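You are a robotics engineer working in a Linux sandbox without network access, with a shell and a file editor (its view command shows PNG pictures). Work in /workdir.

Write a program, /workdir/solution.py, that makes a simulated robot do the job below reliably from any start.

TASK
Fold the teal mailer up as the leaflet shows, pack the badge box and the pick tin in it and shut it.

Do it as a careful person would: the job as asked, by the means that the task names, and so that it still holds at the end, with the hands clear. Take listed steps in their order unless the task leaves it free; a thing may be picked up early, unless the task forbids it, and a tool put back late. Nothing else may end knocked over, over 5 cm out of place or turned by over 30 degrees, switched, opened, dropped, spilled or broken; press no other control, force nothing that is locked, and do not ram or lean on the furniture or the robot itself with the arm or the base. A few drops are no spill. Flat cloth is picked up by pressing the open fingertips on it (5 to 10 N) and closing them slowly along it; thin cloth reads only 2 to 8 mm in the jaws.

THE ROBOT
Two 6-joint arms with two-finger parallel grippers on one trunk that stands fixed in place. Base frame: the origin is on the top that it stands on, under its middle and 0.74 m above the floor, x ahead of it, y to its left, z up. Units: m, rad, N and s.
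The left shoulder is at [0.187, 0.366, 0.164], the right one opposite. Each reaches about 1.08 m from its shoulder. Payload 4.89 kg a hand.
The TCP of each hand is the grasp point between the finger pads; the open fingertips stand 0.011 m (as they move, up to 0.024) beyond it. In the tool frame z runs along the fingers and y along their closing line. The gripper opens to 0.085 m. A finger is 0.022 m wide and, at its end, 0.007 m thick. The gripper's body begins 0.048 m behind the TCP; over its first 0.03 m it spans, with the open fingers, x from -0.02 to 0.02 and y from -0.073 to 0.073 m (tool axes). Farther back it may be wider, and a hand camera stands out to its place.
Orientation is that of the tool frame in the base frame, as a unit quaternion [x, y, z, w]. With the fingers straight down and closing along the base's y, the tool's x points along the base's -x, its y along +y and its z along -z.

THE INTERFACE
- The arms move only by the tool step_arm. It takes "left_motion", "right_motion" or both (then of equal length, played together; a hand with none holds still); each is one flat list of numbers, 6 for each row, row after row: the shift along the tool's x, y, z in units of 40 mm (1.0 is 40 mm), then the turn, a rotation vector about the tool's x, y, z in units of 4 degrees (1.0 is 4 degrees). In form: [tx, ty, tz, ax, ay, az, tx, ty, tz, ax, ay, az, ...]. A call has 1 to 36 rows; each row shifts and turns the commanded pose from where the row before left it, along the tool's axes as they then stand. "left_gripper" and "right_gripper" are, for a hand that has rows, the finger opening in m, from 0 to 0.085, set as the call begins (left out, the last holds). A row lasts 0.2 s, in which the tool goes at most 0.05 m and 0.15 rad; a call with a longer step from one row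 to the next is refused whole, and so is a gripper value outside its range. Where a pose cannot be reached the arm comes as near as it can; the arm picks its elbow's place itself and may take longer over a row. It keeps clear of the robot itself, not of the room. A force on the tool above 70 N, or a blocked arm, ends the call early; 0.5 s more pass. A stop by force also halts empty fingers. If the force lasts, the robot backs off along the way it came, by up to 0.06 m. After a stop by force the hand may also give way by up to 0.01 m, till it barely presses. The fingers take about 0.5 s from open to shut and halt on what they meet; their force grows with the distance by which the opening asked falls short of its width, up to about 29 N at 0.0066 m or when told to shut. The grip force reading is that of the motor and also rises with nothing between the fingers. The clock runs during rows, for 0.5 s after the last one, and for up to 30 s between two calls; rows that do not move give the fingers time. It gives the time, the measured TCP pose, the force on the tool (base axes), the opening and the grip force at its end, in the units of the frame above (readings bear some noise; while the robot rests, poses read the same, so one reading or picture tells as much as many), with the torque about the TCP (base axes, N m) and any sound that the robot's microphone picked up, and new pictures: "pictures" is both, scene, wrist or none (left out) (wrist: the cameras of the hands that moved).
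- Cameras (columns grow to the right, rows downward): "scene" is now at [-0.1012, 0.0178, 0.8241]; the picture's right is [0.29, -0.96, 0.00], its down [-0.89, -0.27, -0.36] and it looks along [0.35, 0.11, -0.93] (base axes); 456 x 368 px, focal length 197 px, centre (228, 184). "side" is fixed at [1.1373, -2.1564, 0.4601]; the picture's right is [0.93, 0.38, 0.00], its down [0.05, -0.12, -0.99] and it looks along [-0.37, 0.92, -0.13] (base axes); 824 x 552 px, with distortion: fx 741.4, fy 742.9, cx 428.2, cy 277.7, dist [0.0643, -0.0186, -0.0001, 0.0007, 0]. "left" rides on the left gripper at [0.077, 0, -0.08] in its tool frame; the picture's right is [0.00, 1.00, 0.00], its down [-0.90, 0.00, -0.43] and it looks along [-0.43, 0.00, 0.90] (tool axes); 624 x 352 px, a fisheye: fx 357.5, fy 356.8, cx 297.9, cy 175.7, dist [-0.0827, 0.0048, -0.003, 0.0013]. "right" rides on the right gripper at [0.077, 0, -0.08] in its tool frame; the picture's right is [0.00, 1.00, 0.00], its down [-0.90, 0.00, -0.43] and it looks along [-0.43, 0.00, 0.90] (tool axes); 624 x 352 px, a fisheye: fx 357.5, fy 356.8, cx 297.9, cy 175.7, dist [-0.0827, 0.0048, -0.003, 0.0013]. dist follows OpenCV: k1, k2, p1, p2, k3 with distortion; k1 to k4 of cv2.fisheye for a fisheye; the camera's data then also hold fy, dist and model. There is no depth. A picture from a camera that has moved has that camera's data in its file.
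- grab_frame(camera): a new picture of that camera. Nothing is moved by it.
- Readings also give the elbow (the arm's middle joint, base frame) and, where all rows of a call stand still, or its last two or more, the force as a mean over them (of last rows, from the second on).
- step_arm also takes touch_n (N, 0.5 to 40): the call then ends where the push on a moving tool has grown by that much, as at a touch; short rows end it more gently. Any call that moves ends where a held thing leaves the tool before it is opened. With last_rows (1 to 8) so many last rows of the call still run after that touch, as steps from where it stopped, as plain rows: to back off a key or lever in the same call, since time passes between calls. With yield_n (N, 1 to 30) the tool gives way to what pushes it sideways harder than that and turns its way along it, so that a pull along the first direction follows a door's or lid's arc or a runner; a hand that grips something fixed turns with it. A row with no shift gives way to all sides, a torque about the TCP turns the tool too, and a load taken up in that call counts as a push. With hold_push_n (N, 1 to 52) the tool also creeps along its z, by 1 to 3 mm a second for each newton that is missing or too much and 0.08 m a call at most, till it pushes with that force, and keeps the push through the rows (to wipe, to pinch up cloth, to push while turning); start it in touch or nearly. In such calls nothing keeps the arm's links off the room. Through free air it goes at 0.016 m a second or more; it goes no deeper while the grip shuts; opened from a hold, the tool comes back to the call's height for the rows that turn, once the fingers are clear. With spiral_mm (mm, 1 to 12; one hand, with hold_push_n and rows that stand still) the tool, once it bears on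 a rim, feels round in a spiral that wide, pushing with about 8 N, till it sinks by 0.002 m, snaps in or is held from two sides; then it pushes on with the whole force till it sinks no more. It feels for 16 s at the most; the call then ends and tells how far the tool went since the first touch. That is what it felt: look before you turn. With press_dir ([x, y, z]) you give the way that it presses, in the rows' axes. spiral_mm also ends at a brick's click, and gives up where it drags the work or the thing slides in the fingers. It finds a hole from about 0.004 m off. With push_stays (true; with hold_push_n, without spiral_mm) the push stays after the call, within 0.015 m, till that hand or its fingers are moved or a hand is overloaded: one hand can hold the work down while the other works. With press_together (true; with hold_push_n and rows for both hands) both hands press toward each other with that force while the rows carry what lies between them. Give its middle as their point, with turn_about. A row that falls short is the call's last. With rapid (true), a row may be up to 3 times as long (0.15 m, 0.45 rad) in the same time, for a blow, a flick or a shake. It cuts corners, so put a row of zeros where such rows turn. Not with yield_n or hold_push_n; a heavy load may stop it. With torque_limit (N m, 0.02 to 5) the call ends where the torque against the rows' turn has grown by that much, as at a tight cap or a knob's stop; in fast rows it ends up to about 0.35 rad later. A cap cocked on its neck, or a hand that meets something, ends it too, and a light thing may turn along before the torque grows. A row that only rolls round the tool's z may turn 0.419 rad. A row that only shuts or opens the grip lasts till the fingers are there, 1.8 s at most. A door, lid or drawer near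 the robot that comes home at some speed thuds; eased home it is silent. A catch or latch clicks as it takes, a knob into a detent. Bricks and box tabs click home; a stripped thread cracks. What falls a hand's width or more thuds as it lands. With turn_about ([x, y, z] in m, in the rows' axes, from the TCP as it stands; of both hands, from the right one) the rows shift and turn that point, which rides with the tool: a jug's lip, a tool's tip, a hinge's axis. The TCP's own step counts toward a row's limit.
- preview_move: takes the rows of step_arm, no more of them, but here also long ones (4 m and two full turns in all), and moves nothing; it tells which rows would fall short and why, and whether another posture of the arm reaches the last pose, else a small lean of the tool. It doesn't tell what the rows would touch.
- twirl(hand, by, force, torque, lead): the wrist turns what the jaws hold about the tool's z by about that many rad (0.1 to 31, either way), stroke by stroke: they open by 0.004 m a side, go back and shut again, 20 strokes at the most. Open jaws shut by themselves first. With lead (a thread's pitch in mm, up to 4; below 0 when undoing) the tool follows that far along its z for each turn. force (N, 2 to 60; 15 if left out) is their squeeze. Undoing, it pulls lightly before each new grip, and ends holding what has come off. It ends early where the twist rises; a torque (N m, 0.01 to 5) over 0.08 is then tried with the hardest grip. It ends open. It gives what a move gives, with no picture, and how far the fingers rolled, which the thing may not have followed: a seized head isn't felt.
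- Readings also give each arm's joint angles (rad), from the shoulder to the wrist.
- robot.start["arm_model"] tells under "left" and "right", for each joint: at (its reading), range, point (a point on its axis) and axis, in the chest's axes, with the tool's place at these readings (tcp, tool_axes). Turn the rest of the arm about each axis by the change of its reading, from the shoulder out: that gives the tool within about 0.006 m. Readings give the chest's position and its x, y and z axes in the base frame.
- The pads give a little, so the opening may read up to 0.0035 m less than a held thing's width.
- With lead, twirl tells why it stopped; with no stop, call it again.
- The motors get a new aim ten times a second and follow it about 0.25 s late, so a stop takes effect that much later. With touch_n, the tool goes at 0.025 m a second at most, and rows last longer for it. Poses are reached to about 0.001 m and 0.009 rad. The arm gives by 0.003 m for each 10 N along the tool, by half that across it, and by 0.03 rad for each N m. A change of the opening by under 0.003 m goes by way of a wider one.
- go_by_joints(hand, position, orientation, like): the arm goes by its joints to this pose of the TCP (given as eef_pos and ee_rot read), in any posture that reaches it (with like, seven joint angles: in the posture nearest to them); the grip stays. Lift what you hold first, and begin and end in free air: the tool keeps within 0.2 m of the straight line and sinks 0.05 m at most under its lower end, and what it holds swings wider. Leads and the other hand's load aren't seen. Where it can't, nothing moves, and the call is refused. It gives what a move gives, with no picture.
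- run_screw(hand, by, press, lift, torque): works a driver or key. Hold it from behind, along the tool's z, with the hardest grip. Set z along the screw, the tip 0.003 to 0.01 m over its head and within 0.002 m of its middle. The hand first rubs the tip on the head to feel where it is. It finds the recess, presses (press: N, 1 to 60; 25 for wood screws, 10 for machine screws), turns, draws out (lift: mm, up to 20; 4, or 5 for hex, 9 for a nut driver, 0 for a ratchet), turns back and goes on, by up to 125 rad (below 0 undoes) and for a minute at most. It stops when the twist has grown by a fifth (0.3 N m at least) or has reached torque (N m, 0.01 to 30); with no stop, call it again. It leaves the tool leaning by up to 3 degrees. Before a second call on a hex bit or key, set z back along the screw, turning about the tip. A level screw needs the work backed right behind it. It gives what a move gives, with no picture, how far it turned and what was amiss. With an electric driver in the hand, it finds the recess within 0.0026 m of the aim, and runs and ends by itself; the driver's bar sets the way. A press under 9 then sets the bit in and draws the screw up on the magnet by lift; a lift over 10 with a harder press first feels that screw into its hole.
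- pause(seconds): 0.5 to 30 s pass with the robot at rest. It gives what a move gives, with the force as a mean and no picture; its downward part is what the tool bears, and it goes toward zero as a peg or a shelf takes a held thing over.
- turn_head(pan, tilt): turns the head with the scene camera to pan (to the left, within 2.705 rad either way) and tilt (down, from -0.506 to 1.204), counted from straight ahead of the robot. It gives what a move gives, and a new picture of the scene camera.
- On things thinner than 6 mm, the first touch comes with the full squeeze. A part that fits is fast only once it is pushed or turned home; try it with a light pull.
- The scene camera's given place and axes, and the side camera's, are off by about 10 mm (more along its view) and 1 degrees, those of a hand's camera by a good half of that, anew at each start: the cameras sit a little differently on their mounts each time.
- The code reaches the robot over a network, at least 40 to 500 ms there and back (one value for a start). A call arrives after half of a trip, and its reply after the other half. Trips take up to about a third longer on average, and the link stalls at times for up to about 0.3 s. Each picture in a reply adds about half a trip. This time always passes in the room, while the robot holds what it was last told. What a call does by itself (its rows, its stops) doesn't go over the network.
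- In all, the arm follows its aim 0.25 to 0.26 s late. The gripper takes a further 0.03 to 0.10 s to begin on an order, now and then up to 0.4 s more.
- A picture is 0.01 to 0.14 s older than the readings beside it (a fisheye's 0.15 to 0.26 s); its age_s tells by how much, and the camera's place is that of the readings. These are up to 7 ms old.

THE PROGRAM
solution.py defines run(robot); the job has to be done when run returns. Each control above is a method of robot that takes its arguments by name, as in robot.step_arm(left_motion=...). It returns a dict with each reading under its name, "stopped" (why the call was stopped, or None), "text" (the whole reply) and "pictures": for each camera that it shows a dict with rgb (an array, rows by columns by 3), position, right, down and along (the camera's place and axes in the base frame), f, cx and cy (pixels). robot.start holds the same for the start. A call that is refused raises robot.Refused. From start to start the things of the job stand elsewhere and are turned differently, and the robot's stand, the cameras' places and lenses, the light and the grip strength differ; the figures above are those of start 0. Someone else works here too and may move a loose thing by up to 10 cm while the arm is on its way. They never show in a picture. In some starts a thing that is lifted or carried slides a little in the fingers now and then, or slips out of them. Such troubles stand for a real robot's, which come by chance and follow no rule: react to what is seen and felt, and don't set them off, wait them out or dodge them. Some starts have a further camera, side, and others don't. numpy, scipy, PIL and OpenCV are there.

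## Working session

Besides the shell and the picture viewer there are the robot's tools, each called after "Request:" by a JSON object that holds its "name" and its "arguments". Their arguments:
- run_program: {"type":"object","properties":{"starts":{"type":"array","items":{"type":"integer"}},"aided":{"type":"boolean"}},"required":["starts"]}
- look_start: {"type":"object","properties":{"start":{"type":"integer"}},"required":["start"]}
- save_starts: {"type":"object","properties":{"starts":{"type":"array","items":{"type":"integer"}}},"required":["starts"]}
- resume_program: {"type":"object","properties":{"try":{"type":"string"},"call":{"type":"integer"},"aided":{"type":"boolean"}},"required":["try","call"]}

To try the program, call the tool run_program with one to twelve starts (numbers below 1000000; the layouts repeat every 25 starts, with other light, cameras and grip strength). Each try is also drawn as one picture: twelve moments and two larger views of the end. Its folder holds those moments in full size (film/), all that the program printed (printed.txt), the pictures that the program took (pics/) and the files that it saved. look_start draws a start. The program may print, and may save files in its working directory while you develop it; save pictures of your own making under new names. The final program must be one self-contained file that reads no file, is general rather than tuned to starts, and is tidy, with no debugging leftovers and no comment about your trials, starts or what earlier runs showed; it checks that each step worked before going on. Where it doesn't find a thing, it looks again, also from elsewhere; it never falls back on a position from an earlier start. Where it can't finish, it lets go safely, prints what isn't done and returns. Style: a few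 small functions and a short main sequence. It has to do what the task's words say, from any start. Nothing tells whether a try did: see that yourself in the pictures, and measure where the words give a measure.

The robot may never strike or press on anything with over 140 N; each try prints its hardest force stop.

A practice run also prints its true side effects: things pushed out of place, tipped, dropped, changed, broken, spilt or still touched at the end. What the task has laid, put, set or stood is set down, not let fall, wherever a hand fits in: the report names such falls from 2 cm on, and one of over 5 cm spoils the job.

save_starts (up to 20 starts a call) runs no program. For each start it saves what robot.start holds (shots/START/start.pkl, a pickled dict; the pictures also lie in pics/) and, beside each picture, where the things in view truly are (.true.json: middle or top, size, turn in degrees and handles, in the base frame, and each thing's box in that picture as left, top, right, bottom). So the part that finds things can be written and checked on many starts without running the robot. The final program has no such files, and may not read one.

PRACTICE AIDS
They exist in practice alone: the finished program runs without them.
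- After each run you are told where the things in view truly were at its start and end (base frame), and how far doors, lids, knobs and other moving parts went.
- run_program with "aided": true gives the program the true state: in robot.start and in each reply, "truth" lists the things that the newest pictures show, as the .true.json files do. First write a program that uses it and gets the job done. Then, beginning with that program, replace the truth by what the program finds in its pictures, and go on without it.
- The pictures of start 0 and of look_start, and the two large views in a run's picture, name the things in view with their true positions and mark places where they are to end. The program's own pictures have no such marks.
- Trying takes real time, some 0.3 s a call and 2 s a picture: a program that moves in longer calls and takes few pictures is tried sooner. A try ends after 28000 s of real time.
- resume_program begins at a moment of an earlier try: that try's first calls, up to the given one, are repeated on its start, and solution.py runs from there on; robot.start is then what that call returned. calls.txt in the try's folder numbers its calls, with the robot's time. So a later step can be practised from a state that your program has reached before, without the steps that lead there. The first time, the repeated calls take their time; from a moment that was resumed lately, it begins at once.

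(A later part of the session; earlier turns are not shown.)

```bash
cd /workdir; python3 -c "
import pickle, numpy as np, cv2, json
ims=[]
for i in range(25):
    s=pickle.load(open(f'shots/{i}/start.pkl','rb'))
    P=s['pictures']
    ims.append(P['scene']['rgb'])
    print(i, list(P)[3:], s.get('head pan, tilt'), s['left_eef_pos'], s['right_eef_pos'], P['scene']['position'],P['scene']['along'], P['scene']['rgb'].shape, P['scene']['f'],P['left']['rgb'].shape, P['left']['f'], s['arm_model']['left']['point'][0], s['chest position'])
    th={}
    for c in P:
        for t in json.load(open(f'shots/{i}/pics/000_{c}.true.json'))['things']: th[t['name']]=t
    print('    ',[(n,t.get('centre'),t.get('size'),t.get('yaw')) for n,t in th.items() if 'moves' not in t and 'inside' not in n])
for k in range(3):
    sub=[cv2.resize(im,(456,368)) for im in ims[k*9:k*9+9]]
    while len(sub)<9: sub.append(sub[0]*0)
    cv2.imwrite(f'tmp/scenes{k}.png',np.vstack([np.hstack(sub[r*3:r*3+3]) for r in range(3)])[:,:,::-1])
"

```

```text
0 ['side'] [0.295, 1.201] [0.3861, 0.8412, 0.3096] [0.5375, -0.1611, 0.2906] [-0.1012  0.0178  0.8241] [ 0.3468  0.1052 -0.932 ] (368, 456, 3) 197.3 (352, 624, 3) 357.5 [0.06, 0.42, 0.0] [0.0001, -0.0, 0.1639]
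     [('teal mailer', [0.263, 0.006, 0.002], [0.166, 0.105, 0.003], 72.0), ('badge box', [0.111, -0.276, 0.009], [0.092, 0.05, 0.017], 151.0), ('pick tin', [0.192, 0.385, 0.008], [0.075, 0.046, 0.016], -56.0)]
1 ['side'] None [0.2015, 0.7584, 0.2529] [0.5592, -0.0452, 0.251] [1.2346 1.5841 1.4497] [-0.4806 -0.657  -0.5808] (368, 456, 3) 505.5 (352, 624, 3) 357.5 [0.06, 0.42, 0.0] [0.0001, 0.0002, 0.164]
     [('teal mailer', [0.214, 0.048, 0.002], [0.166, 0.105, 0.003], 105.0), ('badge box', [0.108, -0.251, 0.009], [0.092, 0.05, 0.017], 53.0), ('pick tin', [0.208, 0.393, 0.008], [0.075, 0.046, 0.016], -4.0)]
2 ['side'] None [0.4958, 0.263, 0.3366] [0.5398, -0.1529, 0.3307] [ 1.4878 -1.8454  1.4443] [-0.4623  0.7171 -0.5216] (368, 456, 3) 505.5 (352, 624, 3) 357.5 [0.06, 0.42, 0.0] [-0.0002, 0.0, 0.164]
     [('teal mailer', [0.337, 0.056, 0.002], [0.166, 0.105, 0.003], 78.0), ('badge box', [0.228, -0.35, 0.009], [0.092, 0.05, 0.017], 106.0), ('pick tin', [0.235, 0.315, 0.008], [0.075, 0.046, 0.016], 58.0)]
3 ['side'] None [0.1565, 0.7977, 0.2694] [0.4737, 0.0278, 0.3194] [ 1.808  -1.8134  1.1271] [-0.5837  0.7272 -0.3612] (368, 456, 3) 505.5 (352, 624, 3) 357.5 [0.06, 0.42, 0.0] [0.0, -0.0001, 0.164]
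     [('teal mailer', [0.221, 0.157, 0.002], [0.166, 0.105, 0.003], 71.0), ('badge box', [0.151, -0.234, 0.009], [0.092, 0.05, 0.017], -153.0), ('pick tin', [0.21, 0.399, 0.008], [0.075, 0.046, 0.016], -170.0)]
4 ['side'] [0.274, 1.201] [0.5904, 0.3283, 0.3406] [0.6088, -0.2612, 0.2497] [-0.1009  0.0165  0.8241] [ 0.3489  0.098  -0.932 ] (368, 456, 3) 193.5 (352, 624, 3) 357.5 [0.06, 0.42, 0.0] [-0.0001, 0.0002, 0.1641]
     [('teal mailer', [0.301, 0.001, 0.002], [0.166, 0.105, 0.003], 112.0), ('badge box', [0.221, -0.269, 0.009], [0.092, 0.05, 0.017], -117.0), ('pick tin', [0.378, 0.355, 0.008], [0.075, 0.046, 0.016], -39.0)]
5 ['side'] None [0.1822, 0.7808, 0.2623] [0.5613, -0.0033, 0.3091] [1.5156 1.6327 1.4413] [-0.5769 -0.6103 -0.5429] (368, 456, 3) 505.5 (352, 624, 3) 357.5 [0.06, 0.42, 0.0] [-0.0001, 0.0001, 0.1641]
     [('teal mailer', [0.269, 0.132, 0.002], [0.166, 0.105, 0.003], 125.0), ('badge box', [0.173, -0.259, 0.009], [0.092, 0.05, 0.017], 168.0), ('pick tin', [0.264, 0.398, 0.008], [0.075, 0.046, 0.016], -71.0)]
6 ['side'] None [0.1905, 0.7801, 0.2465] [0.4747, -0.0005, 0.3352] [ 1.6985 -1.7315  1.3656] [-0.5571  0.6889 -0.4638] (368, 456, 3) 505.5 (352, 624, 3) 357.5 [0.06, 0.42, 0.0] [-0.0001, 0.0, 0.1641]
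     [('teal mailer', [0.266, 0.124, 0.002], [0.166, 0.105, 0.003], 79.0), ('badge box', [0.267, -0.244, 0.009], [0.092, 0.05, 0.017], -136.0), ('pick tin', [0.204, 0.389, 0.008], [0.075, 0.046, 0.016], -61.0)]
7 ['side'] None [0.2656, 0.7168, 0.299] [0.527, -0.1924, 0.2707] [0.8746 1.3609 1.5375] [-0.3252 -0.6292 -0.706 ] (368, 456, 3) 505.5 (352, 624, 3) 357.5 [0.06, 0.42, 0.0] [0.0002, 0.0001, 0.164]
     [('teal mailer', [0.26, -0.001, 0.002], [0.166, 0.105, 0.003], 97.0), ('badge box', [0.138, -0.275, 0.009], [0.092, 0.05, 0.017], -149.0), ('pick tin', [0.171, 0.342, 0.008], [0.075, 0.046, 0.016], -4.0)]
8 ['side'] None [0.6235, 0.38, 0.3086] [0.5469, -0.1254, 0.2464] [ 1.4472 -2.1302  1.5544] [-0.3827  0.7773 -0.4994] (368, 456, 3) 505.5 (352, 624, 3) 357.5 [0.06, 0.42, 0.0] [0.0, 0.0001, 0.1639]
     [('teal mailer', [0.282, 0.072, 0.002], [0.166, 0.105, 0.003], 101.0), ('badge box', [0.181, -0.293, 0.009], [0.092, 0.05, 0.017], 105.0), ('pick tin', [0.253, 0.346, 0.008], [0.075, 0.046, 0.016], 60.0)]
9 ['side'] None [0.5506, 0.1087, 0.2891] [0.252, -0.7387, 0.2843] [-0.3333 -0.3223  1.2784] [ 0.3669  0.311  -0.8767] (368, 456, 3) 477.6 (352, 624, 3) 357.5 [0.06, 0.42, 0.0] [-0.0, 0.0002, 0.164]
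     [('teal mailer', [0.165, -0.057, 0.002], [0.166, 0.105, 0.003], 65.0), ('badge box', [0.203, -0.327, 0.009], [0.092, 0.05, 0.017], 0.0), ('pick tin', [0.18, 0.351, 0.008], [0.075, 0.046, 0.016], 78.0)]
10 ['side'] [-0.096, 1.246] [0.4277, 0.5453, 0.3586] [0.2397, -0.7443, 0.2618] [-0.103  -0.0055  0.8214] [ 0.3175 -0.0308 -0.9477] (368, 456, 3) 206.5 (352, 624, 3) 357.5 [0.06, 0.42, 0.0] [-0.0, -0.0001, 0.164]
     [('teal mailer', [0.193, -0.048, 0.002], [0.166, 0.105, 0.003], 66.0), ('badge box', [0.216, -0.325, 0.009], [0.092, 0.05, 0.017], -43.0), ('pick tin', [0.086, 0.295, 0.008], [0.075, 0.046, 0.016], -57.0)]
11 ['side'] [-0.178, 1.105] [0.47, -0.0663, 0.2467] [0.2878, -0.7647, 0.2871] [-0.0916 -0.0123  0.8303] [ 0.4416 -0.0795 -0.8937] (368, 456, 3) 175.4 (352, 624, 3) 357.5 [0.06, 0.42, 0.0] [-0.0001, 0.0001, 0.1638]
     [('teal mailer', [0.058, -0.15, 0.002], [0.166, 0.105, 0.003], -83.0), ('badge box', [0.173, 0.27, 0.009], [0.092, 0.05, 0.017], -43.0), ('pick tin', [0.253, -0.602, 0.008], [0.075, 0.046, 0.016], -99.0), ('leaflet', [0.55, -0.146, 0.133], [0.42, 0.193, 0.265], -96.0), ('blue dish towel', [0.586, 0.285, 0.019], None, None)]
12 ['side'] None [0.4325, 0.7914, 0.3176] [0.568, -0.1844, 0.2976] [ 1.552  -1.7643  1.3793] [-0.4879  0.7346 -0.4715] (368, 456, 3) 505.5 (352, 624, 3) 357.5 [0.06, 0.42, 0.0] [0.0, 0.0003, 0.1641]
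     [('teal mailer', [0.234, -0.022, 0.002], [0.166, 0.105, 0.003], 96.0), ('badge box', [0.133, -0.303, 0.009], [0.092, 0.05, 0.017], 33.0), ('pick tin', [0.177, 0.366, 0.008], [0.075, 0.046, 0.016], -170.0)]
13 ['side'] None [0.5081, 0.2379, 0.3135] [0.4149, -0.6125, 0.3384] [-0.3518 -0.3342  1.2157] [ 0.3822  0.3858 -0.8397] (368, 456, 3) 505.5 (352, 624, 3) 357.5 [0.06, 0.42, 0.0] [0.0002, -0.0001, 0.1638]
     [('teal mailer', [0.24, -0.003, 0.002], [0.166, 0.105, 0.003], 72.0), ('badge box', [0.128, -0.264, 0.009], [0.092, 0.05, 0.017], -136.0), ('pick tin', [0.158, 0.272, 0.008], [0.075, 0.046, 0.016], 39.0)]
14 ['side'] [-0.248, 1.134] [0.602, 0.0999, 0.2397] [0.5296, -0.3695, 0.2602] [-0.095  -0.0166  0.8284] [ 0.4098 -0.104  -0.9062] (368, 456, 3) 208.3 (352, 624, 3) 357.5 [0.06, 0.42, 0.0] [-0.0002, -0.0001, 0.1641]
     [('teal mailer', [0.295, -0.065, 0.002], [0.166, 0.105, 0.003], 111.0), ('badge box', [0.276, -0.401, 0.009], [0.092, 0.05, 0.017], 9.0), ('pick tin', [0.171, 0.26, 0.008], [0.075, 0.046, 0.016], -1.0)]
15 ['side'] [-0.068, 1.173] [0.5325, 0.1774, 0.2984] [0.5768, -0.2379, 0.3035] [-0.0964 -0.0044  0.8258] [ 0.3869 -0.0266 -0.9218] (368, 456, 3) 220.0 (352, 624, 3) 357.5 [0.06, 0.42, 0.0] [0.0001, -0.0002, 0.1639]
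     [('teal mailer', [0.203, -0.005, 0.002], [0.166, 0.105, 0.003], 89.0), ('badge box', [0.196, -0.377, 0.009], [0.092, 0.05, 0.017], 11.0), ('pick tin', [0.226, 0.362, 0.008], [0.075, 0.046, 0.016], -148.0)]
16 ['side'] None [0.3692, 0.8438, 0.3232] [0.5367, -0.1638, 0.2819] [ 1.5336 -1.8302  1.2184] [-0.4913  0.7689 -0.4091] (368, 456, 3) 505.5 (352, 624, 3) 357.5 [0.06, 0.42, 0.0] [-0.0, 0.0002, 0.1643]
     [('teal mailer', [0.255, -0.002, 0.002], [0.166, 0.105, 0.003], 92.0), ('badge box', [0.157, -0.269, 0.009], [0.092, 0.05, 0.017], -92.0), ('pick tin', [0.263, 0.46, 0.008], [0.075, 0.046, 0.016], 27.0)]
17 ['side'] [-0.08, 1.237] [0.3878, 0.598, 0.3369] [0.1784, -0.7686, 0.2758] [-0.1021 -0.0047  0.8219] [ 0.3267 -0.0261 -0.9448] (368, 456, 3) 192.1 (352, 624, 3) 357.5 [0.06, 0.42, 0.0] [0.0, 0.0, 0.164]
     [('teal mailer', [0.173, -0.079, 0.002], [0.166, 0.105, 0.003], 118.0), ('badge box', [0.2, -0.362, 0.009], [0.092, 0.05, 0.017], 32.0), ('pick tin', [0.116, 0.282, 0.008], [0.075, 0.046, 0.016], -173.0)]
18 ['side'] [-0.401, 1.166] [0.5527, -0.0963, 0.2585] [0.2074, -0.9177, 0.2966] [-0.1007 -0.0252  0.8263] [ 0.363  -0.1542 -0.9189] (368, 456, 3) 171.4 (352, 624, 3) 357.5 [0.06, 0.42, 0.0] [-0.0, -0.0001, 0.164]
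     [('teal mailer', [0.111, -0.192, 0.002], [0.166, 0.105, 0.003], -118.0), ('badge box', [0.196, 0.214, 0.009], [0.092, 0.05, 0.017], 76.0), ('pick tin', [0.258, -0.559, 0.008], [0.075, 0.046, 0.016], 63.0), ('leaflet', [0.563, -0.179, 0.133], [0.42, 0.193, 0.265], -83.0)]
19 ['side'] None [0.4996, 0.2553, 0.2855] [0.5505, -0.1089, 0.2705] [1.9399 0.3635 1.3766] [-0.7455 -0.1489 -0.6496] (368, 456, 3) 505.5 (352, 624, 3) 357.5 [0.06, 0.42, 0.0] [0.0002, 0.0001, 0.164]
     [('teal mailer', [0.465, -0.003, 0.002], [0.166, 0.105, 0.003], 73.0), ('badge box', [0.287, -0.214, 0.009], [0.092, 0.05, 0.017], 129.0), ('pick tin', [0.616, 0.456, 0.008], [0.075, 0.046, 0.016], -43.0)]
20 ['side'] None [0.6414, 0.0641, 0.2649] [0.544, -0.3595, 0.2433] [ 2.1396 -0.2283  1.513 ] [-0.7961  0.0871 -0.5988] (368, 456, 3) 505.5 (352, 624, 3) 357.5 [0.06, 0.42, 0.0] [-0.0, -0.0001, 0.164]
     [('teal mailer', [0.369, -0.093, 0.002], [0.166, 0.105, 0.003], 24.0), ('badge box', [0.153, -0.244, 0.009], [0.092, 0.05, 0.017], -86.0), ('pick tin', [0.486, 0.129, 0.008], [0.075, 0.046, 0.016], 45.0)]
21 ['side'] None [0.4324, 0.4328, 0.3308] [0.4746, 0.01, 0.2902] [ 0.6416 -1.6862  1.2667] [-0.1582  0.8185 -0.5523] (368, 456, 3) 505.5 (352, 624, 3) 357.5 [0.06, 0.42, 0.0] [0.0, 0.0001, 0.1638]
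     [('teal mailer', [0.263, 0.097, 0.002], [0.166, 0.105, 0.003], 81.0), ('badge box', [0.156, -0.273, 0.009], [0.092, 0.05, 0.017], -163.0), ('pick tin', [0.289, 0.423, 0.008], [0.075, 0.046, 0.016], 90.0)]
22 ['side'] None [0.6049, 0.342, 0.3212] [0.547, -0.1245, 0.3026] [ 1.4006 -1.6384  1.5688] [-0.4374  0.6913 -0.5751] (368, 456, 3) 505.5 (352, 624, 3) 357.5 [0.06, 0.42, 0.0] [0.0001, 0.0, 0.164]
     [('teal mailer', [0.242, 0.042, 0.002], [0.166, 0.105, 0.003], 91.0), ('badge box', [0.165, -0.224, 0.009], [0.092, 0.05, 0.017], -70.0), ('pick tin', [0.298, 0.35, 0.008], [0.075, 0.046, 0.016], -11.0)]
23 ['side'] None [0.2262, 0.7749, 0.2437] [0.5584, -0.0552, 0.2613] [-0.1471  0.0932  1.5067] [ 0.2592 -0.0266 -0.9655] (368, 456, 3) 505.5 (352, 624, 3) 357.5 [0.06, 0.42, 0.0] [0.0002, 0.0, 0.1639]
     [('teal mailer', [0.24, 0.068, 0.002], [0.166, 0.105, 0.003], 68.0), ('badge box', [0.103, -0.245, 0.009], [0.092, 0.05, 0.017], 69.0), ('pick tin', [0.203, 0.373, 0.008], [0.075, 0.046, 0.016], 104.0)]
24 ['side'] None [0.4981, 0.3605, 0.3018] [0.5568, -0.0714, 0.3049] [ 1.5179 -1.9167  1.3417] [-0.4918  0.738  -0.4621] (368, 456, 3) 505.5 (352, 624, 3) 357.5 [0.06, 0.42, 0.0] [-0.0001, 0.0, 0.1641]
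     [('teal mailer', [0.194, 0.071, 0.002], [0.166, 0.105, 0.003], 125.0), ('badge box', [0.151, -0.262, 0.009], [0.092, 0.05, 0.017], -165.0), ('pick tin', [0.283, 0.316, 0.008], [0.075, 0.046, 0.016], -57.0)]
```

View /workdir/tmp/scenes0.png

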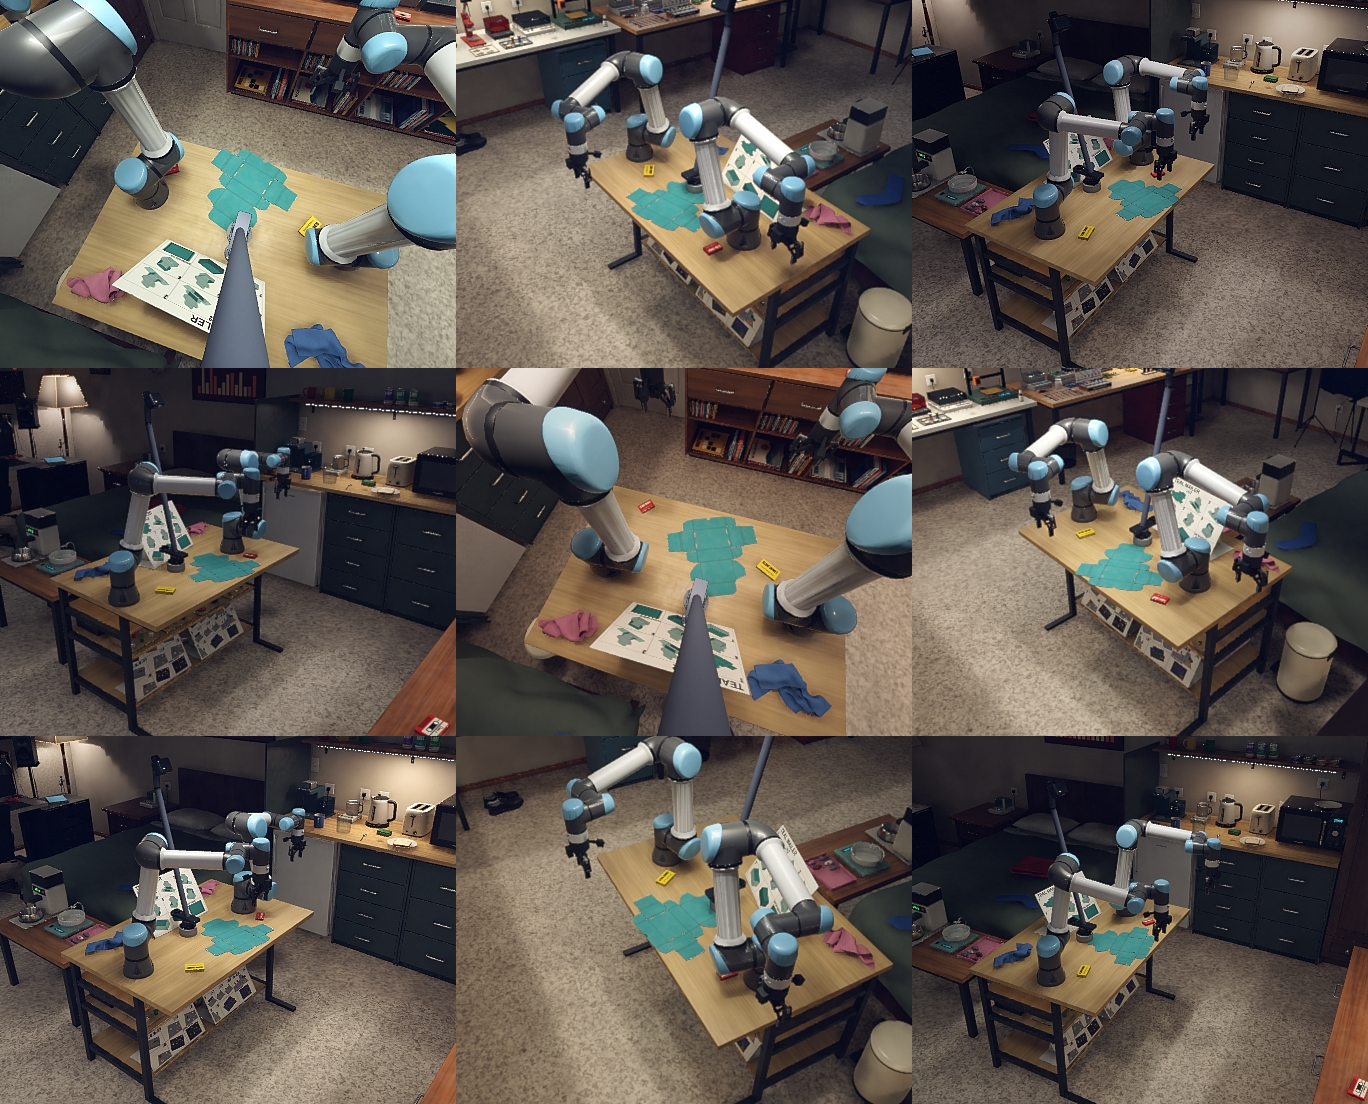

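View /workdir/tmp/scenes1.png

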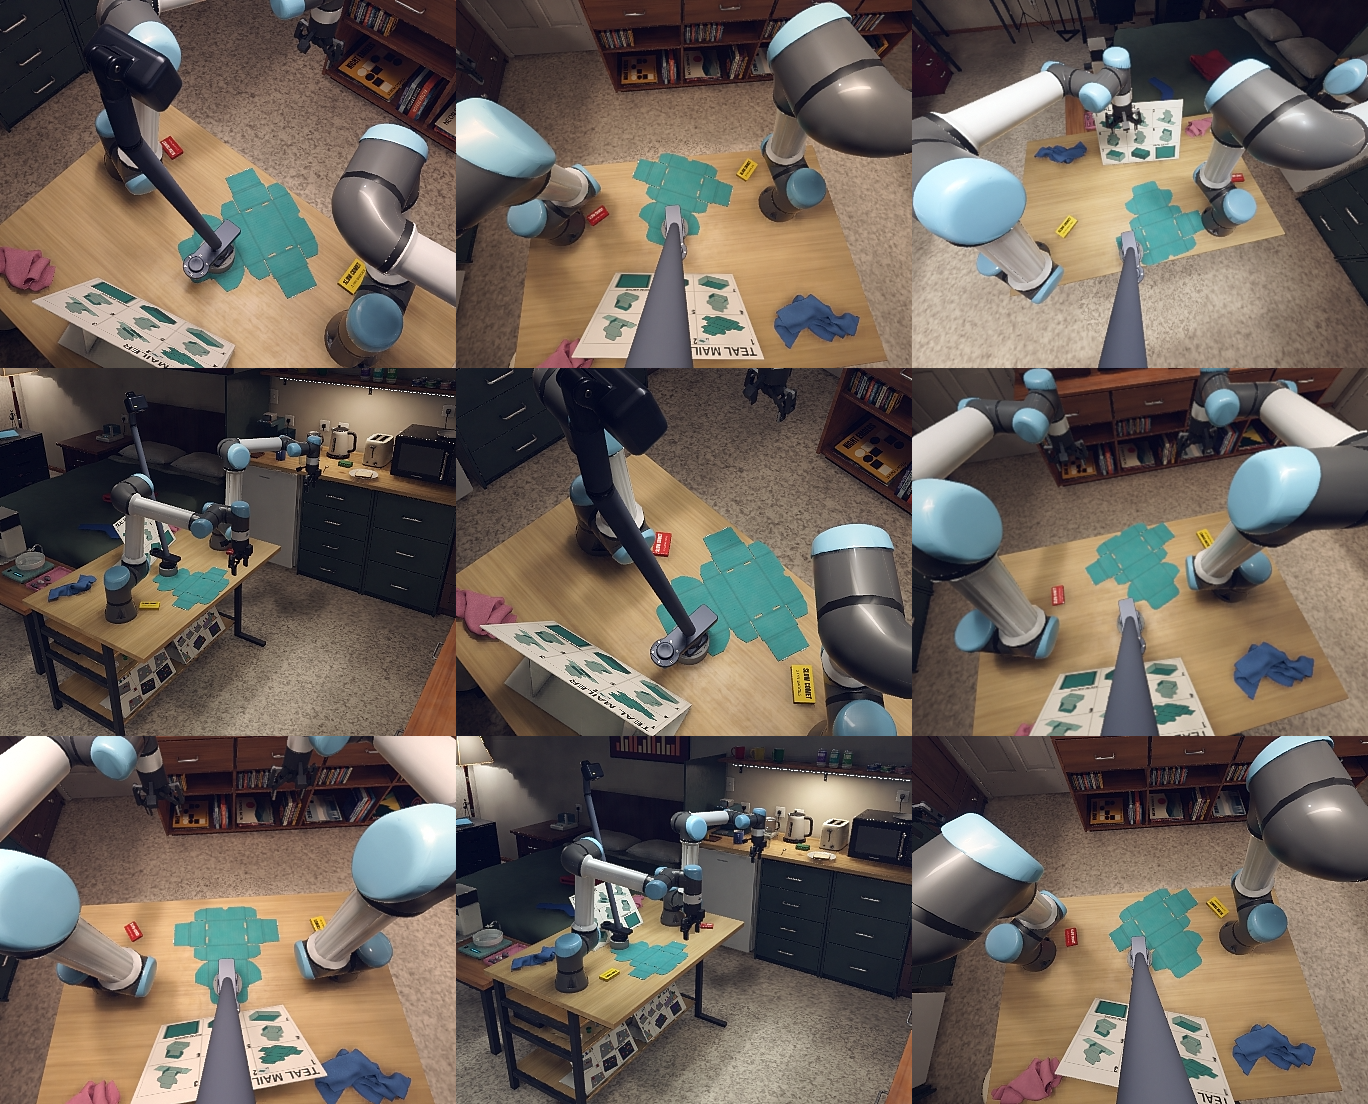

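View /workdir/tmp/scenes2.png

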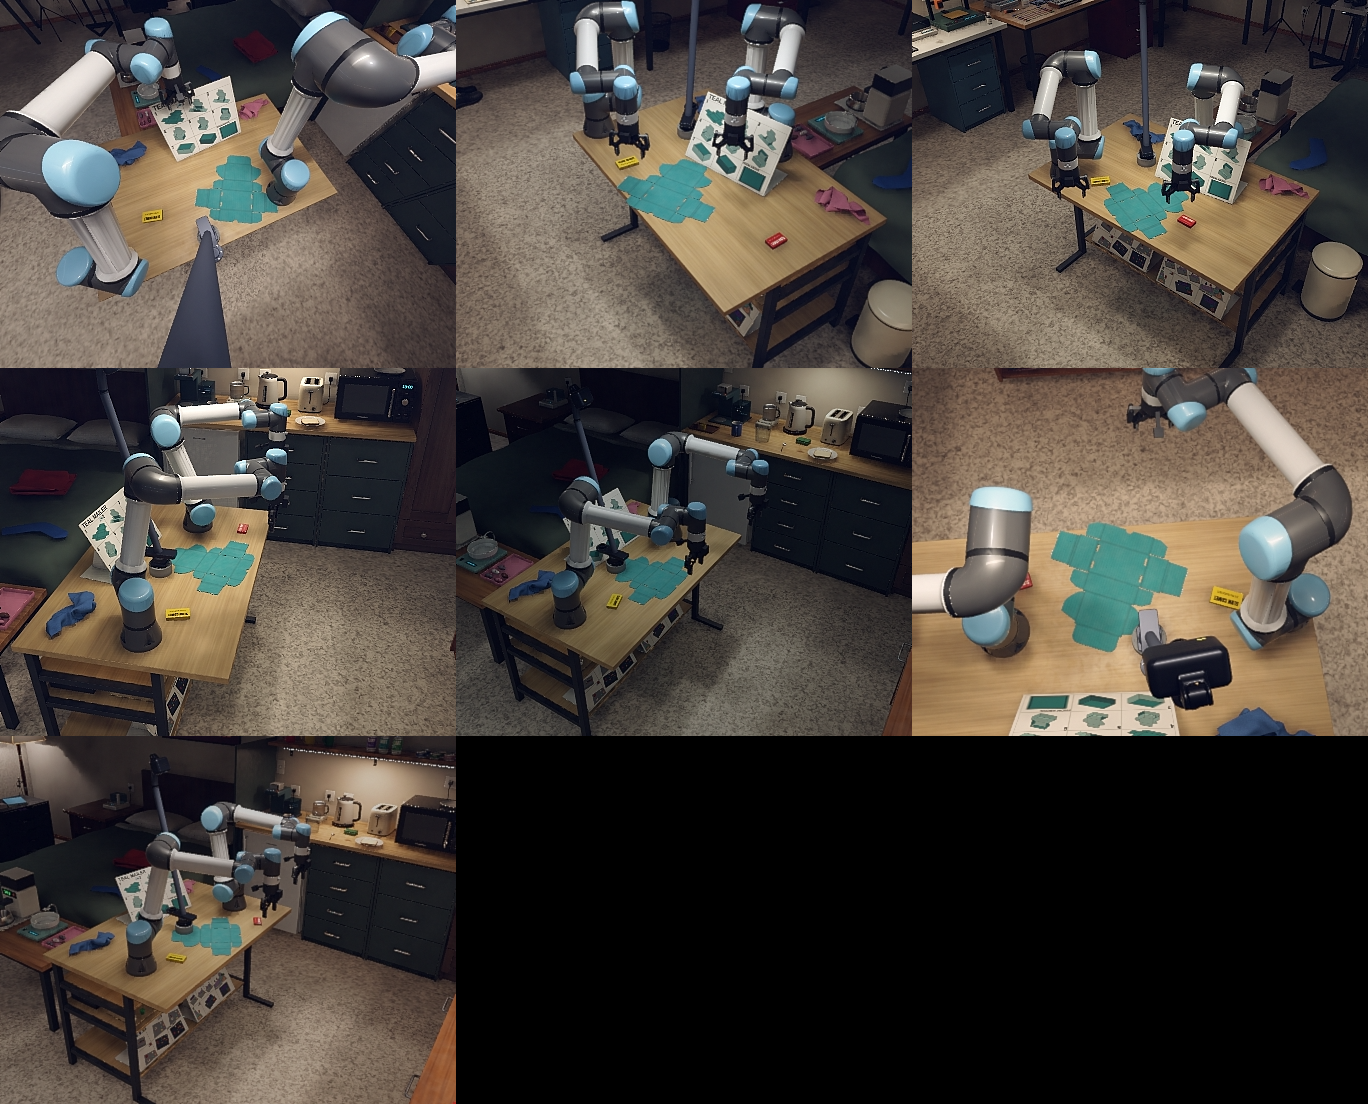

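```bash
cd /workdir; cat > lib0.py <<'EOF'
import numpy as np, cv2, json
from scipy.spatial.transform import Rotation as Rot, Slerp
np.set_printoptions(precision=4, suppress=True, linewidth=200)
def unit(v):
    v=np.asarray(v,float); return v/np.linalg.norm(v)
def frame(z,y):
    z=unit(z); y=np.asarray(y,float); y=unit(y-z*(y@z)); return np.column_stack([np.cross(y,z),y,z])
CAM_P=np.array([0.077,0,-0.08]); CAM_R=np.column_stack([[0,1,0],[-0.9023,0,-0.4311],[-0.4311,0,0.9023]])
def cam_pose(eye,target,right):
    a=unit(np.subtract(target,eye)); r=np.asarray(right,float); r=unit(r-a*(r@a)); d=np.cross(a,r)
    R=np.column_stack([r,d,a])@CAM_R.T
    return np.asarray(eye)-R@CAM_P,R
class Bot:
    def __init__(s,robot):
        s.r=robot; s.last=robot.start; s.cmd={}
        for h in('left','right'): s.sync(h)
    def pose(s,h): return np.array(s.last[h+'_eef_pos']),Rot.from_quat(s.last[h+'_ee_rot']).as_matrix()
    def sync(s,h): s.cmd[h]=s.pose(h)
    def rows(s,h,way,step=0.045,turn=0.14):
        p,R=s.cmd[h]; out=[]
        for q,Q in way:
            q=np.asarray(q,float); Q=R if Q is None else Q
            rv=Rot.from_matrix(R.T@Q).as_rotvec()
            n=max(1,int(np.ceil(max(np.linalg.norm(q-p)/step,np.linalg.norm(rv)/turn))))
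            dp=(q-p)/n; dR=Rot.from_rotvec(rv/n).as_matrix()
            for i in range(n):
                out.append(np.r_[R.T@dp/0.04,rv/n/np.radians(4)]); R=R@dR; p=p+dp
        return out,(p,R)
    def move(s,h,way,step=0.045,turn=0.14,grip=None,**kw):
        rows,end=s.rows(h,way,step,turn)
        for i in range(0,len(rows),36):
            a={h+'_motion':[float(x) for x in np.ravel(rows[i:i+36])]}
            if grip is not None: a[h+'_gripper']=grip
            s.last=s.r.step_arm(**a,**kw)
            if s.last['stopped']: print('stopped',s.last['stopped']); s.sync(h); return s.last
        s.cmd[h]=end
        return s.last
    def joints(s,h,p,R,**kw):
        s.last=s.r.go_by_joints(hand=h,position=[float(x) for x in p],orientation=[float(x) for x in Rot.from_matrix(R).as_quat()],**kw); s.sync(h); return s.last
EOF
cat > solution.py <<'EOF'
exec(open('/workdir/lib0.py').read())
def run(robot):
    b=Bot(robot)
    print(json.dumps(robot.start.get('truth')))
    c=np.array([0.55,-0.146,0.133]); n=np.array([np.cos(np.radians(174)),np.sin(np.radians(174)),0]); right=np.array([n[1],-n[0],0])*-1
    print(right)
    h='left'
    p,R=b.pose(h)
    b.move(h,[([0.3,0.0,0.4],R)])
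    nn=unit(n+np.array([0,0,0.55]))
    for off,dz,d in [(0,0,0.33),(-0.13,0.05,0.17),(0,0.05,0.17),(0.13,0.05,0.17),(0.13,-0.04,0.17),(0,-0.04,0.17),(-0.13,-0.04,0.17)]:
        t=c+right*off+np.array([dz*0.5,0,dz])
        try:
            p,R=cam_pose(t+nn*d*1.25,t,-right)
            print(p,R)
            if off==0 and dz==0: r=b.joints(h,p,R)
            else: r=b.move(h,[(p,R)])
            r=robot.grab_frame(camera=h)
            print(r['text'])
        except robot.Refused as e: print('refused',e)
EOF
```

```text
(no output)
```

Request:
{"name": "run_program", "arguments": {"starts": [11], "aided": true}}

```text
start 11: the program ran to its end; ended at 16 s after 15 calls; force stops 0; side effects: none; picture: runs/004_start11/film.png
truly, at the start (base frame, m): teal mailer middle [0.058, -0.15, 0.002], turned -83.0 degrees; badge box middle [0.173, 0.27, 0.009], turned -43.0 degrees; teal mailer inside top [0.062, -0.15, 0.003], turned -83.0 degrees; pick tin middle [0.253, -0.602, 0.008], turned -99.0 degrees; leaflet middle [0.55, -0.146, 0.133], turned -96.0 degrees; teal mailer tuck flap middle [0.296, -0.122, 0.002], turned to -0.0 degrees (shut 90.0, open 0.0); teal mailer lid middle [0.219, -0.131, 0.002], turned to -0.0 degrees (shut 90.0, open 0.0); teal mailer left lid wing middle [0.209, -0.038, 0.002], turned to 0.0 degrees (shut 90.0, open 0.0); teal mailer right lid wing middle [0.231, -0.224, 0.002], turned to 0.0 degrees (shut 90.0, open 0.0); teal mailer back wall middle [0.14, -0.141, 0.002], turned to -0.0 degrees (shut 90.0, open 0.0); teal mailer left back ear middle [0.126, -0.039, 0.002], turned to 0.0 degrees (shut 90.0, open 0.0); blue dish towel middle [0.586, 0.285, 0.019]; teal mailer right back ear middle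 [0.151, -0.243, 0.002], turned to 0.0 degrees (shut 90.0, open 0.0)
truly, at the end (base frame, m): teal mailer middle [0.058, -0.15, 0.002], turned -83.0 degrees; badge box middle [0.173, 0.27, 0.009], turned -43.0 degrees; teal mailer inside top [0.062, -0.15, 0.003], turned -83.0 degrees; pick tin middle [0.253, -0.602, 0.008], turned -99.0 degrees; leaflet middle [0.55, -0.146, 0.133], turned -96.0 degrees; teal mailer tuck flap middle [0.296, -0.122, 0.002], turned to -0.0 degrees (shut 90.0, open 0.0); teal mailer left lid wing middle [0.209, -0.038, 0.002], turned to 0.0 degrees (shut 90.0, open 0.0); teal mailer lid middle [0.219, -0.131, 0.002], turned to -0.0 degrees (shut 90.0, open 0.0); blue dish towel middle [0.586, 0.285, 0.019]; teal mailer right lid wing middle [0.231, -0.224, 0.002], turned to 0.0 degrees (shut 90.0, open 0.0); teal mailer left back ear middle [0.126, -0.039, 0.002], turned to 0.0 degrees (shut 90.0, open 0.0); teal mailer back wall middle [0.14, -0.141, 0.002], turned to -0.0 degrees (shut 90.0, open 0.0); teal mailer right back ear middle [0.151, -0.243, 0.002], turned to 0.0 degrees (shut 90.0, open 0.0)
truly, parts that move: teal mailer tuck flap turns from 90 (shut) to 0 (open) degrees: -0 at the start, -0 to -0 on the way, -0 at the end; teal mailer lid turns from 90 (shut) to 0 (open) degrees: -0 at the start, -0 to -0 on the way, -0 at the end; teal mailer left lid wing turns from 90 (shut) to 0 (open) degrees: 0 at the start, 0 to 0 on the way, 0 at the end; teal mailer right lid wing turns from 90 (shut) to 0 (open) degrees: 0 at the start, 0 to 0 on the way, 0 at the end; teal mailer back wall turns from 90 (shut) to 0 (open) degrees: -0 at the start, -0 to -0 on the way, -0 at the end; teal mailer left back ear turns from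 90 (shut) to 0 (open) degrees: 0 at the start, 0 to 0 on the way, 0 at the end; teal mailer right back ear turns from 90 (shut) to 0 (open) degrees: 0 at the start, 0 to 0 on the way, 0 at the end; teal mailer left outer wall turns from 90 (shut) to 0 (open) degrees: -0 at the start, -0 to -0 on the way, -0 at the end
{"name": "teal mailer tuck flap", "centre": [0.296, -0.122, 0.002], "handles": [[0.314, -0.12, 0.002]], "moves": "turns", "axis": [0.12, -0.99, 0.0], "pivot": [0.27, -0.125, 0.002], "now": -0.0, "shut_open": [90.0, 0.0]}, {"name": "teal mailer lid", "centre": [0.219, -0.131, 0.002], "moves": "turns", "axis": [0.12, -0.99, 0.0], "pivot": [0.169, -0.137, 0.002], "now": -0.0, "shut_open": [90.0, 0.0]}, {"name": "teal mailer left lid wing", "centre": [0.209, -0.038, 0.002], "handles": [[0.216, -0.016, 0.002]], "moves": "turns", "axis": [0.99, 0.12, 0.0], "pivot": [0.209, -0.06, 0.002], "now": 0.0, "shut_open": [90.0, 0.0]}, {"name": "teal mailer right lid wing", "centre": [0.231, -0.224, 0.002], "handles": [[0.244, -0.243, 0.002]], "moves": "turns", "axis": [-0.99, -0.12, 0.0], "pivot": [0.226, -0.203, 0.002], "now": 0.0, "shut_open": [90.0, 0.0]}, {"name": "teal mailer back wall", "centre": [0.14, -0.141, 0.002], "moves": "turns", "axis": [0.12, -0.99, 0.0], "pivot": [0.11, -0.144, 0.002], "now": -0.0, "shut_open": [90.0, 0.0]}, {"name": "teal mailer left back ear", "centre": [0.126, -0.039, 0.002], "handles": [[0.12, -0.022, 0.002]], "moves": "turns", "axis": [0.99, 0.12, 0.0], "pivot": [0.131, -0.061, 0.002], "now": 0.0, "shut_open": [90.0, 0.0]}, {"name": "blue dish towel", "centre": [0.586, 0.285, 0.019], "corners": [[0.66, 0.175, 0.001], [0.644, 0.411, 0.003], [0.606, 0.443, 0.001], [0.564, 0.168, 0.003]], "top_z": 0.056}, {"name": "teal mailer right back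 ear", "centre": [0.151, -0.243, 0.002], "handles": [[0.149, -0.261, 0.002]], "moves": "turns", "axis": [-0.99, -0.12, 0.0], "pivot": [0.15, -0.22, 0.002], "now": 0.0, "shut_open": [90.0, 0.0]}]
[-0.1045 -0.9945 -0.    ]
[ 0.2991 -0.1196  0.3117] [[-0.8081  0.1045  0.5797]
 [ 0.0849  0.9945 -0.0609]
 [-0.5829 -0.     -0.8126]]
taken
[ 0.512  -0.0087  0.2653] [[-0.8081  0.1045  0.5797]
 [ 0.0849  0.9945 -0.0609]
 [-0.5829  0.     -0.8126]]
taken
[ 0.4984 -0.138   0.2653] [[-0.8081  0.1045  0.5797]
 [ 0.0849  0.9945 -0.0609]
 [-0.5829  0.     -0.8126]]
taken
[ 0.4848 -0.2672  0.2653] [[-0.8081  0.1045  0.5797]
 [ 0.0849  0.9945 -0.0609]
 [-0.5829  0.     -0.8126]]
taken
[ 0.4398 -0.2672  0.1753] [[-0.8081  0.1045  0.5797]
 [ 0.0849  0.9945 -0.0609]
 [-0.5829  0.     -0.8126]]
taken
[ 0.4534 -0.138   0.1753] [[-0.8081  0.1045  0.5797]
 [ 0.0849  0.9945 -0.0609]
 [-0.5829  0.     -0.8126]]
taken
[ 0.467  -0.0087  0.1753] [[-0.8081  0.1045  0.5797]
 [ 0.0849  0.9945 -0.0609]
 [-0.5829  0.     -0.8126]]
taken
```

```bash
cd /workdir; ls runs/004_start11 runs/004_start11/pics; cat runs/004_start11/calls.txt | cut -c1-200; cat > sheet.py <<'EOF'
import sys,cv2,numpy as np
def sheet(files,out,cols=2,rot=False,scale=1.0):
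    ims=[]
    for f in files:
        im=cv2.imread(f)
        if rot: im=im[::-1,::-1].copy()
        if scale!=1: im=cv2.resize(im,None,fx=scale,fy=scale,interpolation=cv2.INTER_AREA if scale<1 else cv2.INTER_CUBIC)
        cv2.putText(im,f.split('/')[-1][:-4],(3,14),0,0.5,(0,255,255),1); ims.append(im)
    H=max(i.shape[0] for i in ims); W=max(i.shape[1] for i in ims)
    S=np.zeros((H*((len(ims)+cols-1)//cols),W*cols,3),np.uint8)
    for k,i in enumerate(ims): S[k//cols*H:k//cols*H+i.shape[0],k%cols*W:k%cols*W+i.shape[1]]=i
    cv2.imwrite(out,S)
if __name__=='__main__':
    import argparse
    a=argparse.ArgumentParser(); a.add_argument('f',nargs='+'); a.add_argument('-c',type=int,default=2); a.add_argument('-r',action='store_true'); a.add_argument('-s',type=float,default=1); a.add_argument('-o',default='/workdir/tmp/s.png')
    a=a.parse_args(); sheet(a.f,a.o,a.c,a.r,a.s)
EOF
python3 sheet.py -r $(ls runs/004_start11/pics/*left.png | tail -7)
```

```text
runs/004_start11:
calls.txt
film
film.png
pics
printed.txt
solution.py

runs/004_start11/pics:
000_left.json
000_left.png
000_right.json
000_right.png
000_scene.json
000_scene.png
000_side.json
000_side.png
003_left.json
003_left.png
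006_left.json
006_left.png
008_left.json
008_left.png
010_left.json
010_left.png
013_left.json
013_left.png
015_left.json
015_left.png
017_left.json
017_left.png
1 1.9 s step_arm
2 3.7 s go_by_joints
3 3.9 s grab_frame
4 6.1 s step_arm
5 6.3 s grab_frame
6 8.6 s step_arm
7 8.8 s grab_frame
8 10.2 s step_arm
9 10.5 s grab_frame
10 12.7 s step_arm
11 12.9 s grab_frame
12 14.3 s step_arm
13 14.6 s grab_frame
14 16.0 s step_arm
15 16.2 s grab_frame
```

View /workdir/tmp/s.png

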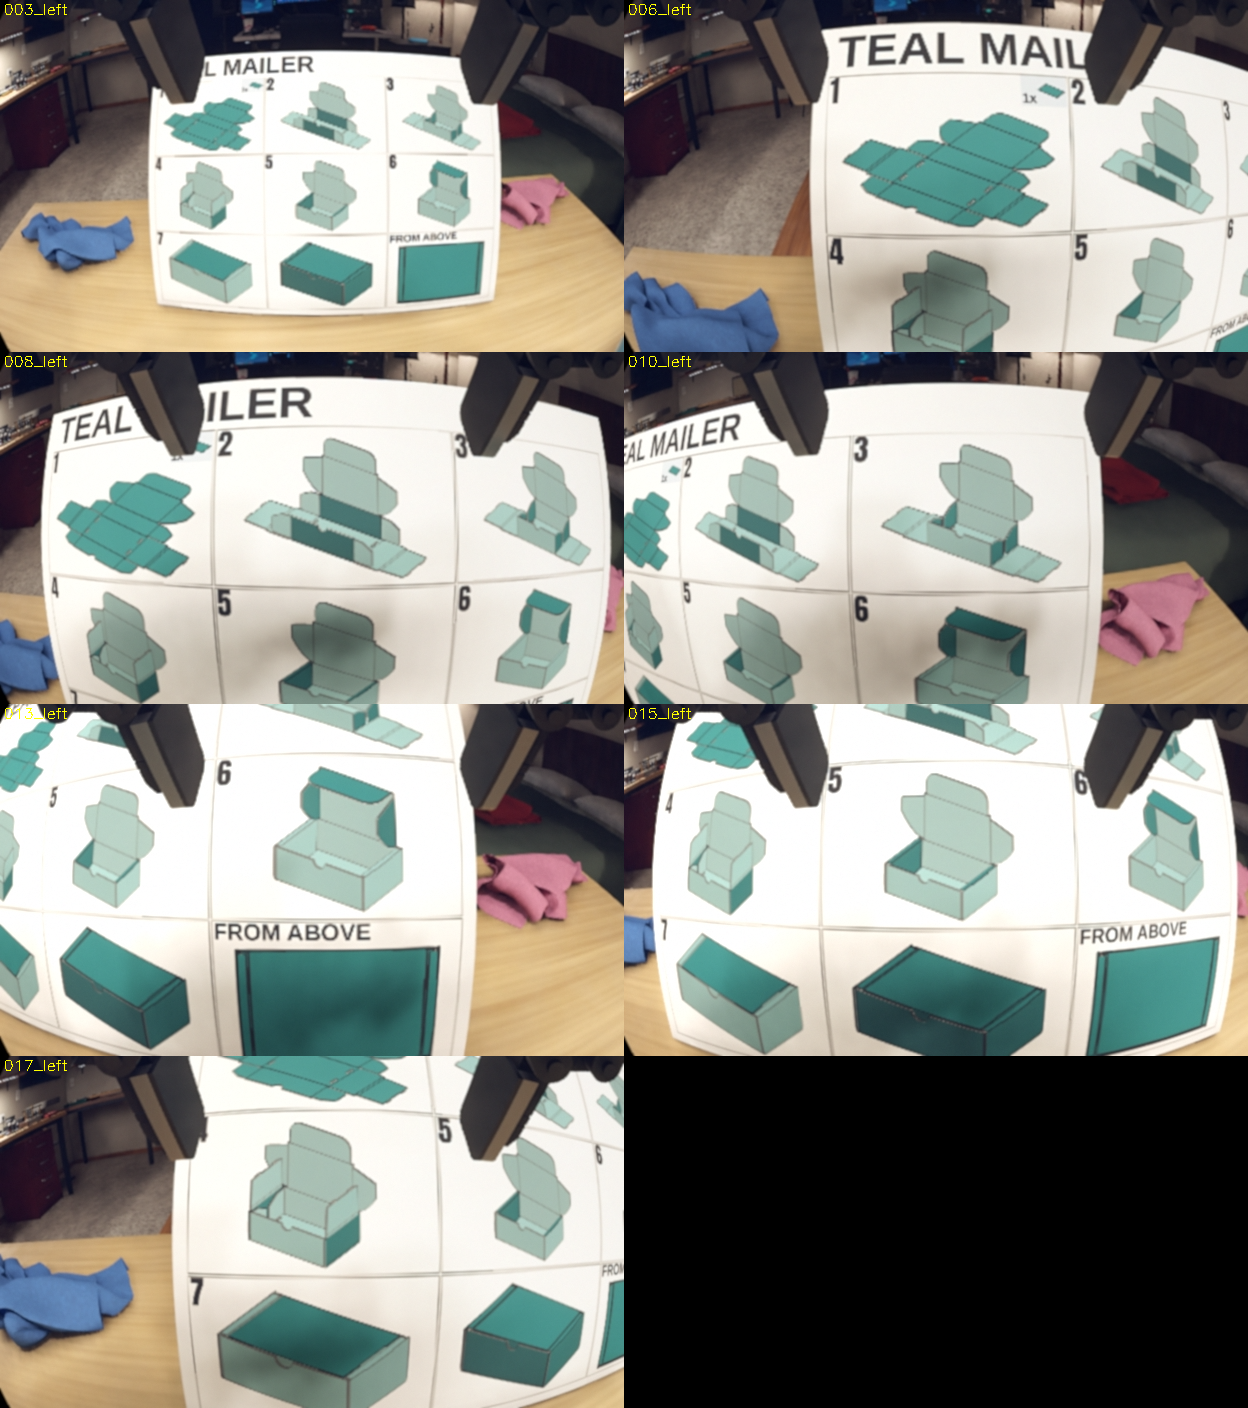

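```bash
cd /workdir; cat > solution.py <<'EOF'
exec(open('/workdir/lib0.py').read())
import pickle
def run(robot):
    b=Bot(robot)
    c=np.array([0.301,0.001,0.0]); a=np.radians(112); u=np.array([np.cos(a),np.sin(a),0]); v=np.array([u[1],-u[0],0])
    h='right'
    shots=[]
    for du,dv,z in [(0,-0.07,0.42),(0,0,0.25),(-0.13,0,0.17),(0.13,0,0.17),(0,0.06,0.17),(0,-0.14,0.2),(-0.08,-0.08,0.15),(-0.08,0.06,0.15),(-0.07,-0.17,0.15),(0,-0.22,0.17)]:
        t=c+u*du+v*dv
        try:
            p,R=cam_pose(t+[0,0,z],t,u)
            r=b.move(h,[(p,R)])
            robot.pause(seconds=0.5)
            r=robot.grab_frame(camera=h)
            shots.append(r)
            print(b.last['right_eef_pos'],p,[k for k in r])
        except robot.Refused as e: print('refused',e)
    pickle.dump(shots,open('shots.pkl','wb'))
    T={}
    for s in shots:
        for t in s['truth']: T[t['name']]=t
    for t in T.values(): print(t)
EOF
```

```text
(no output)
```

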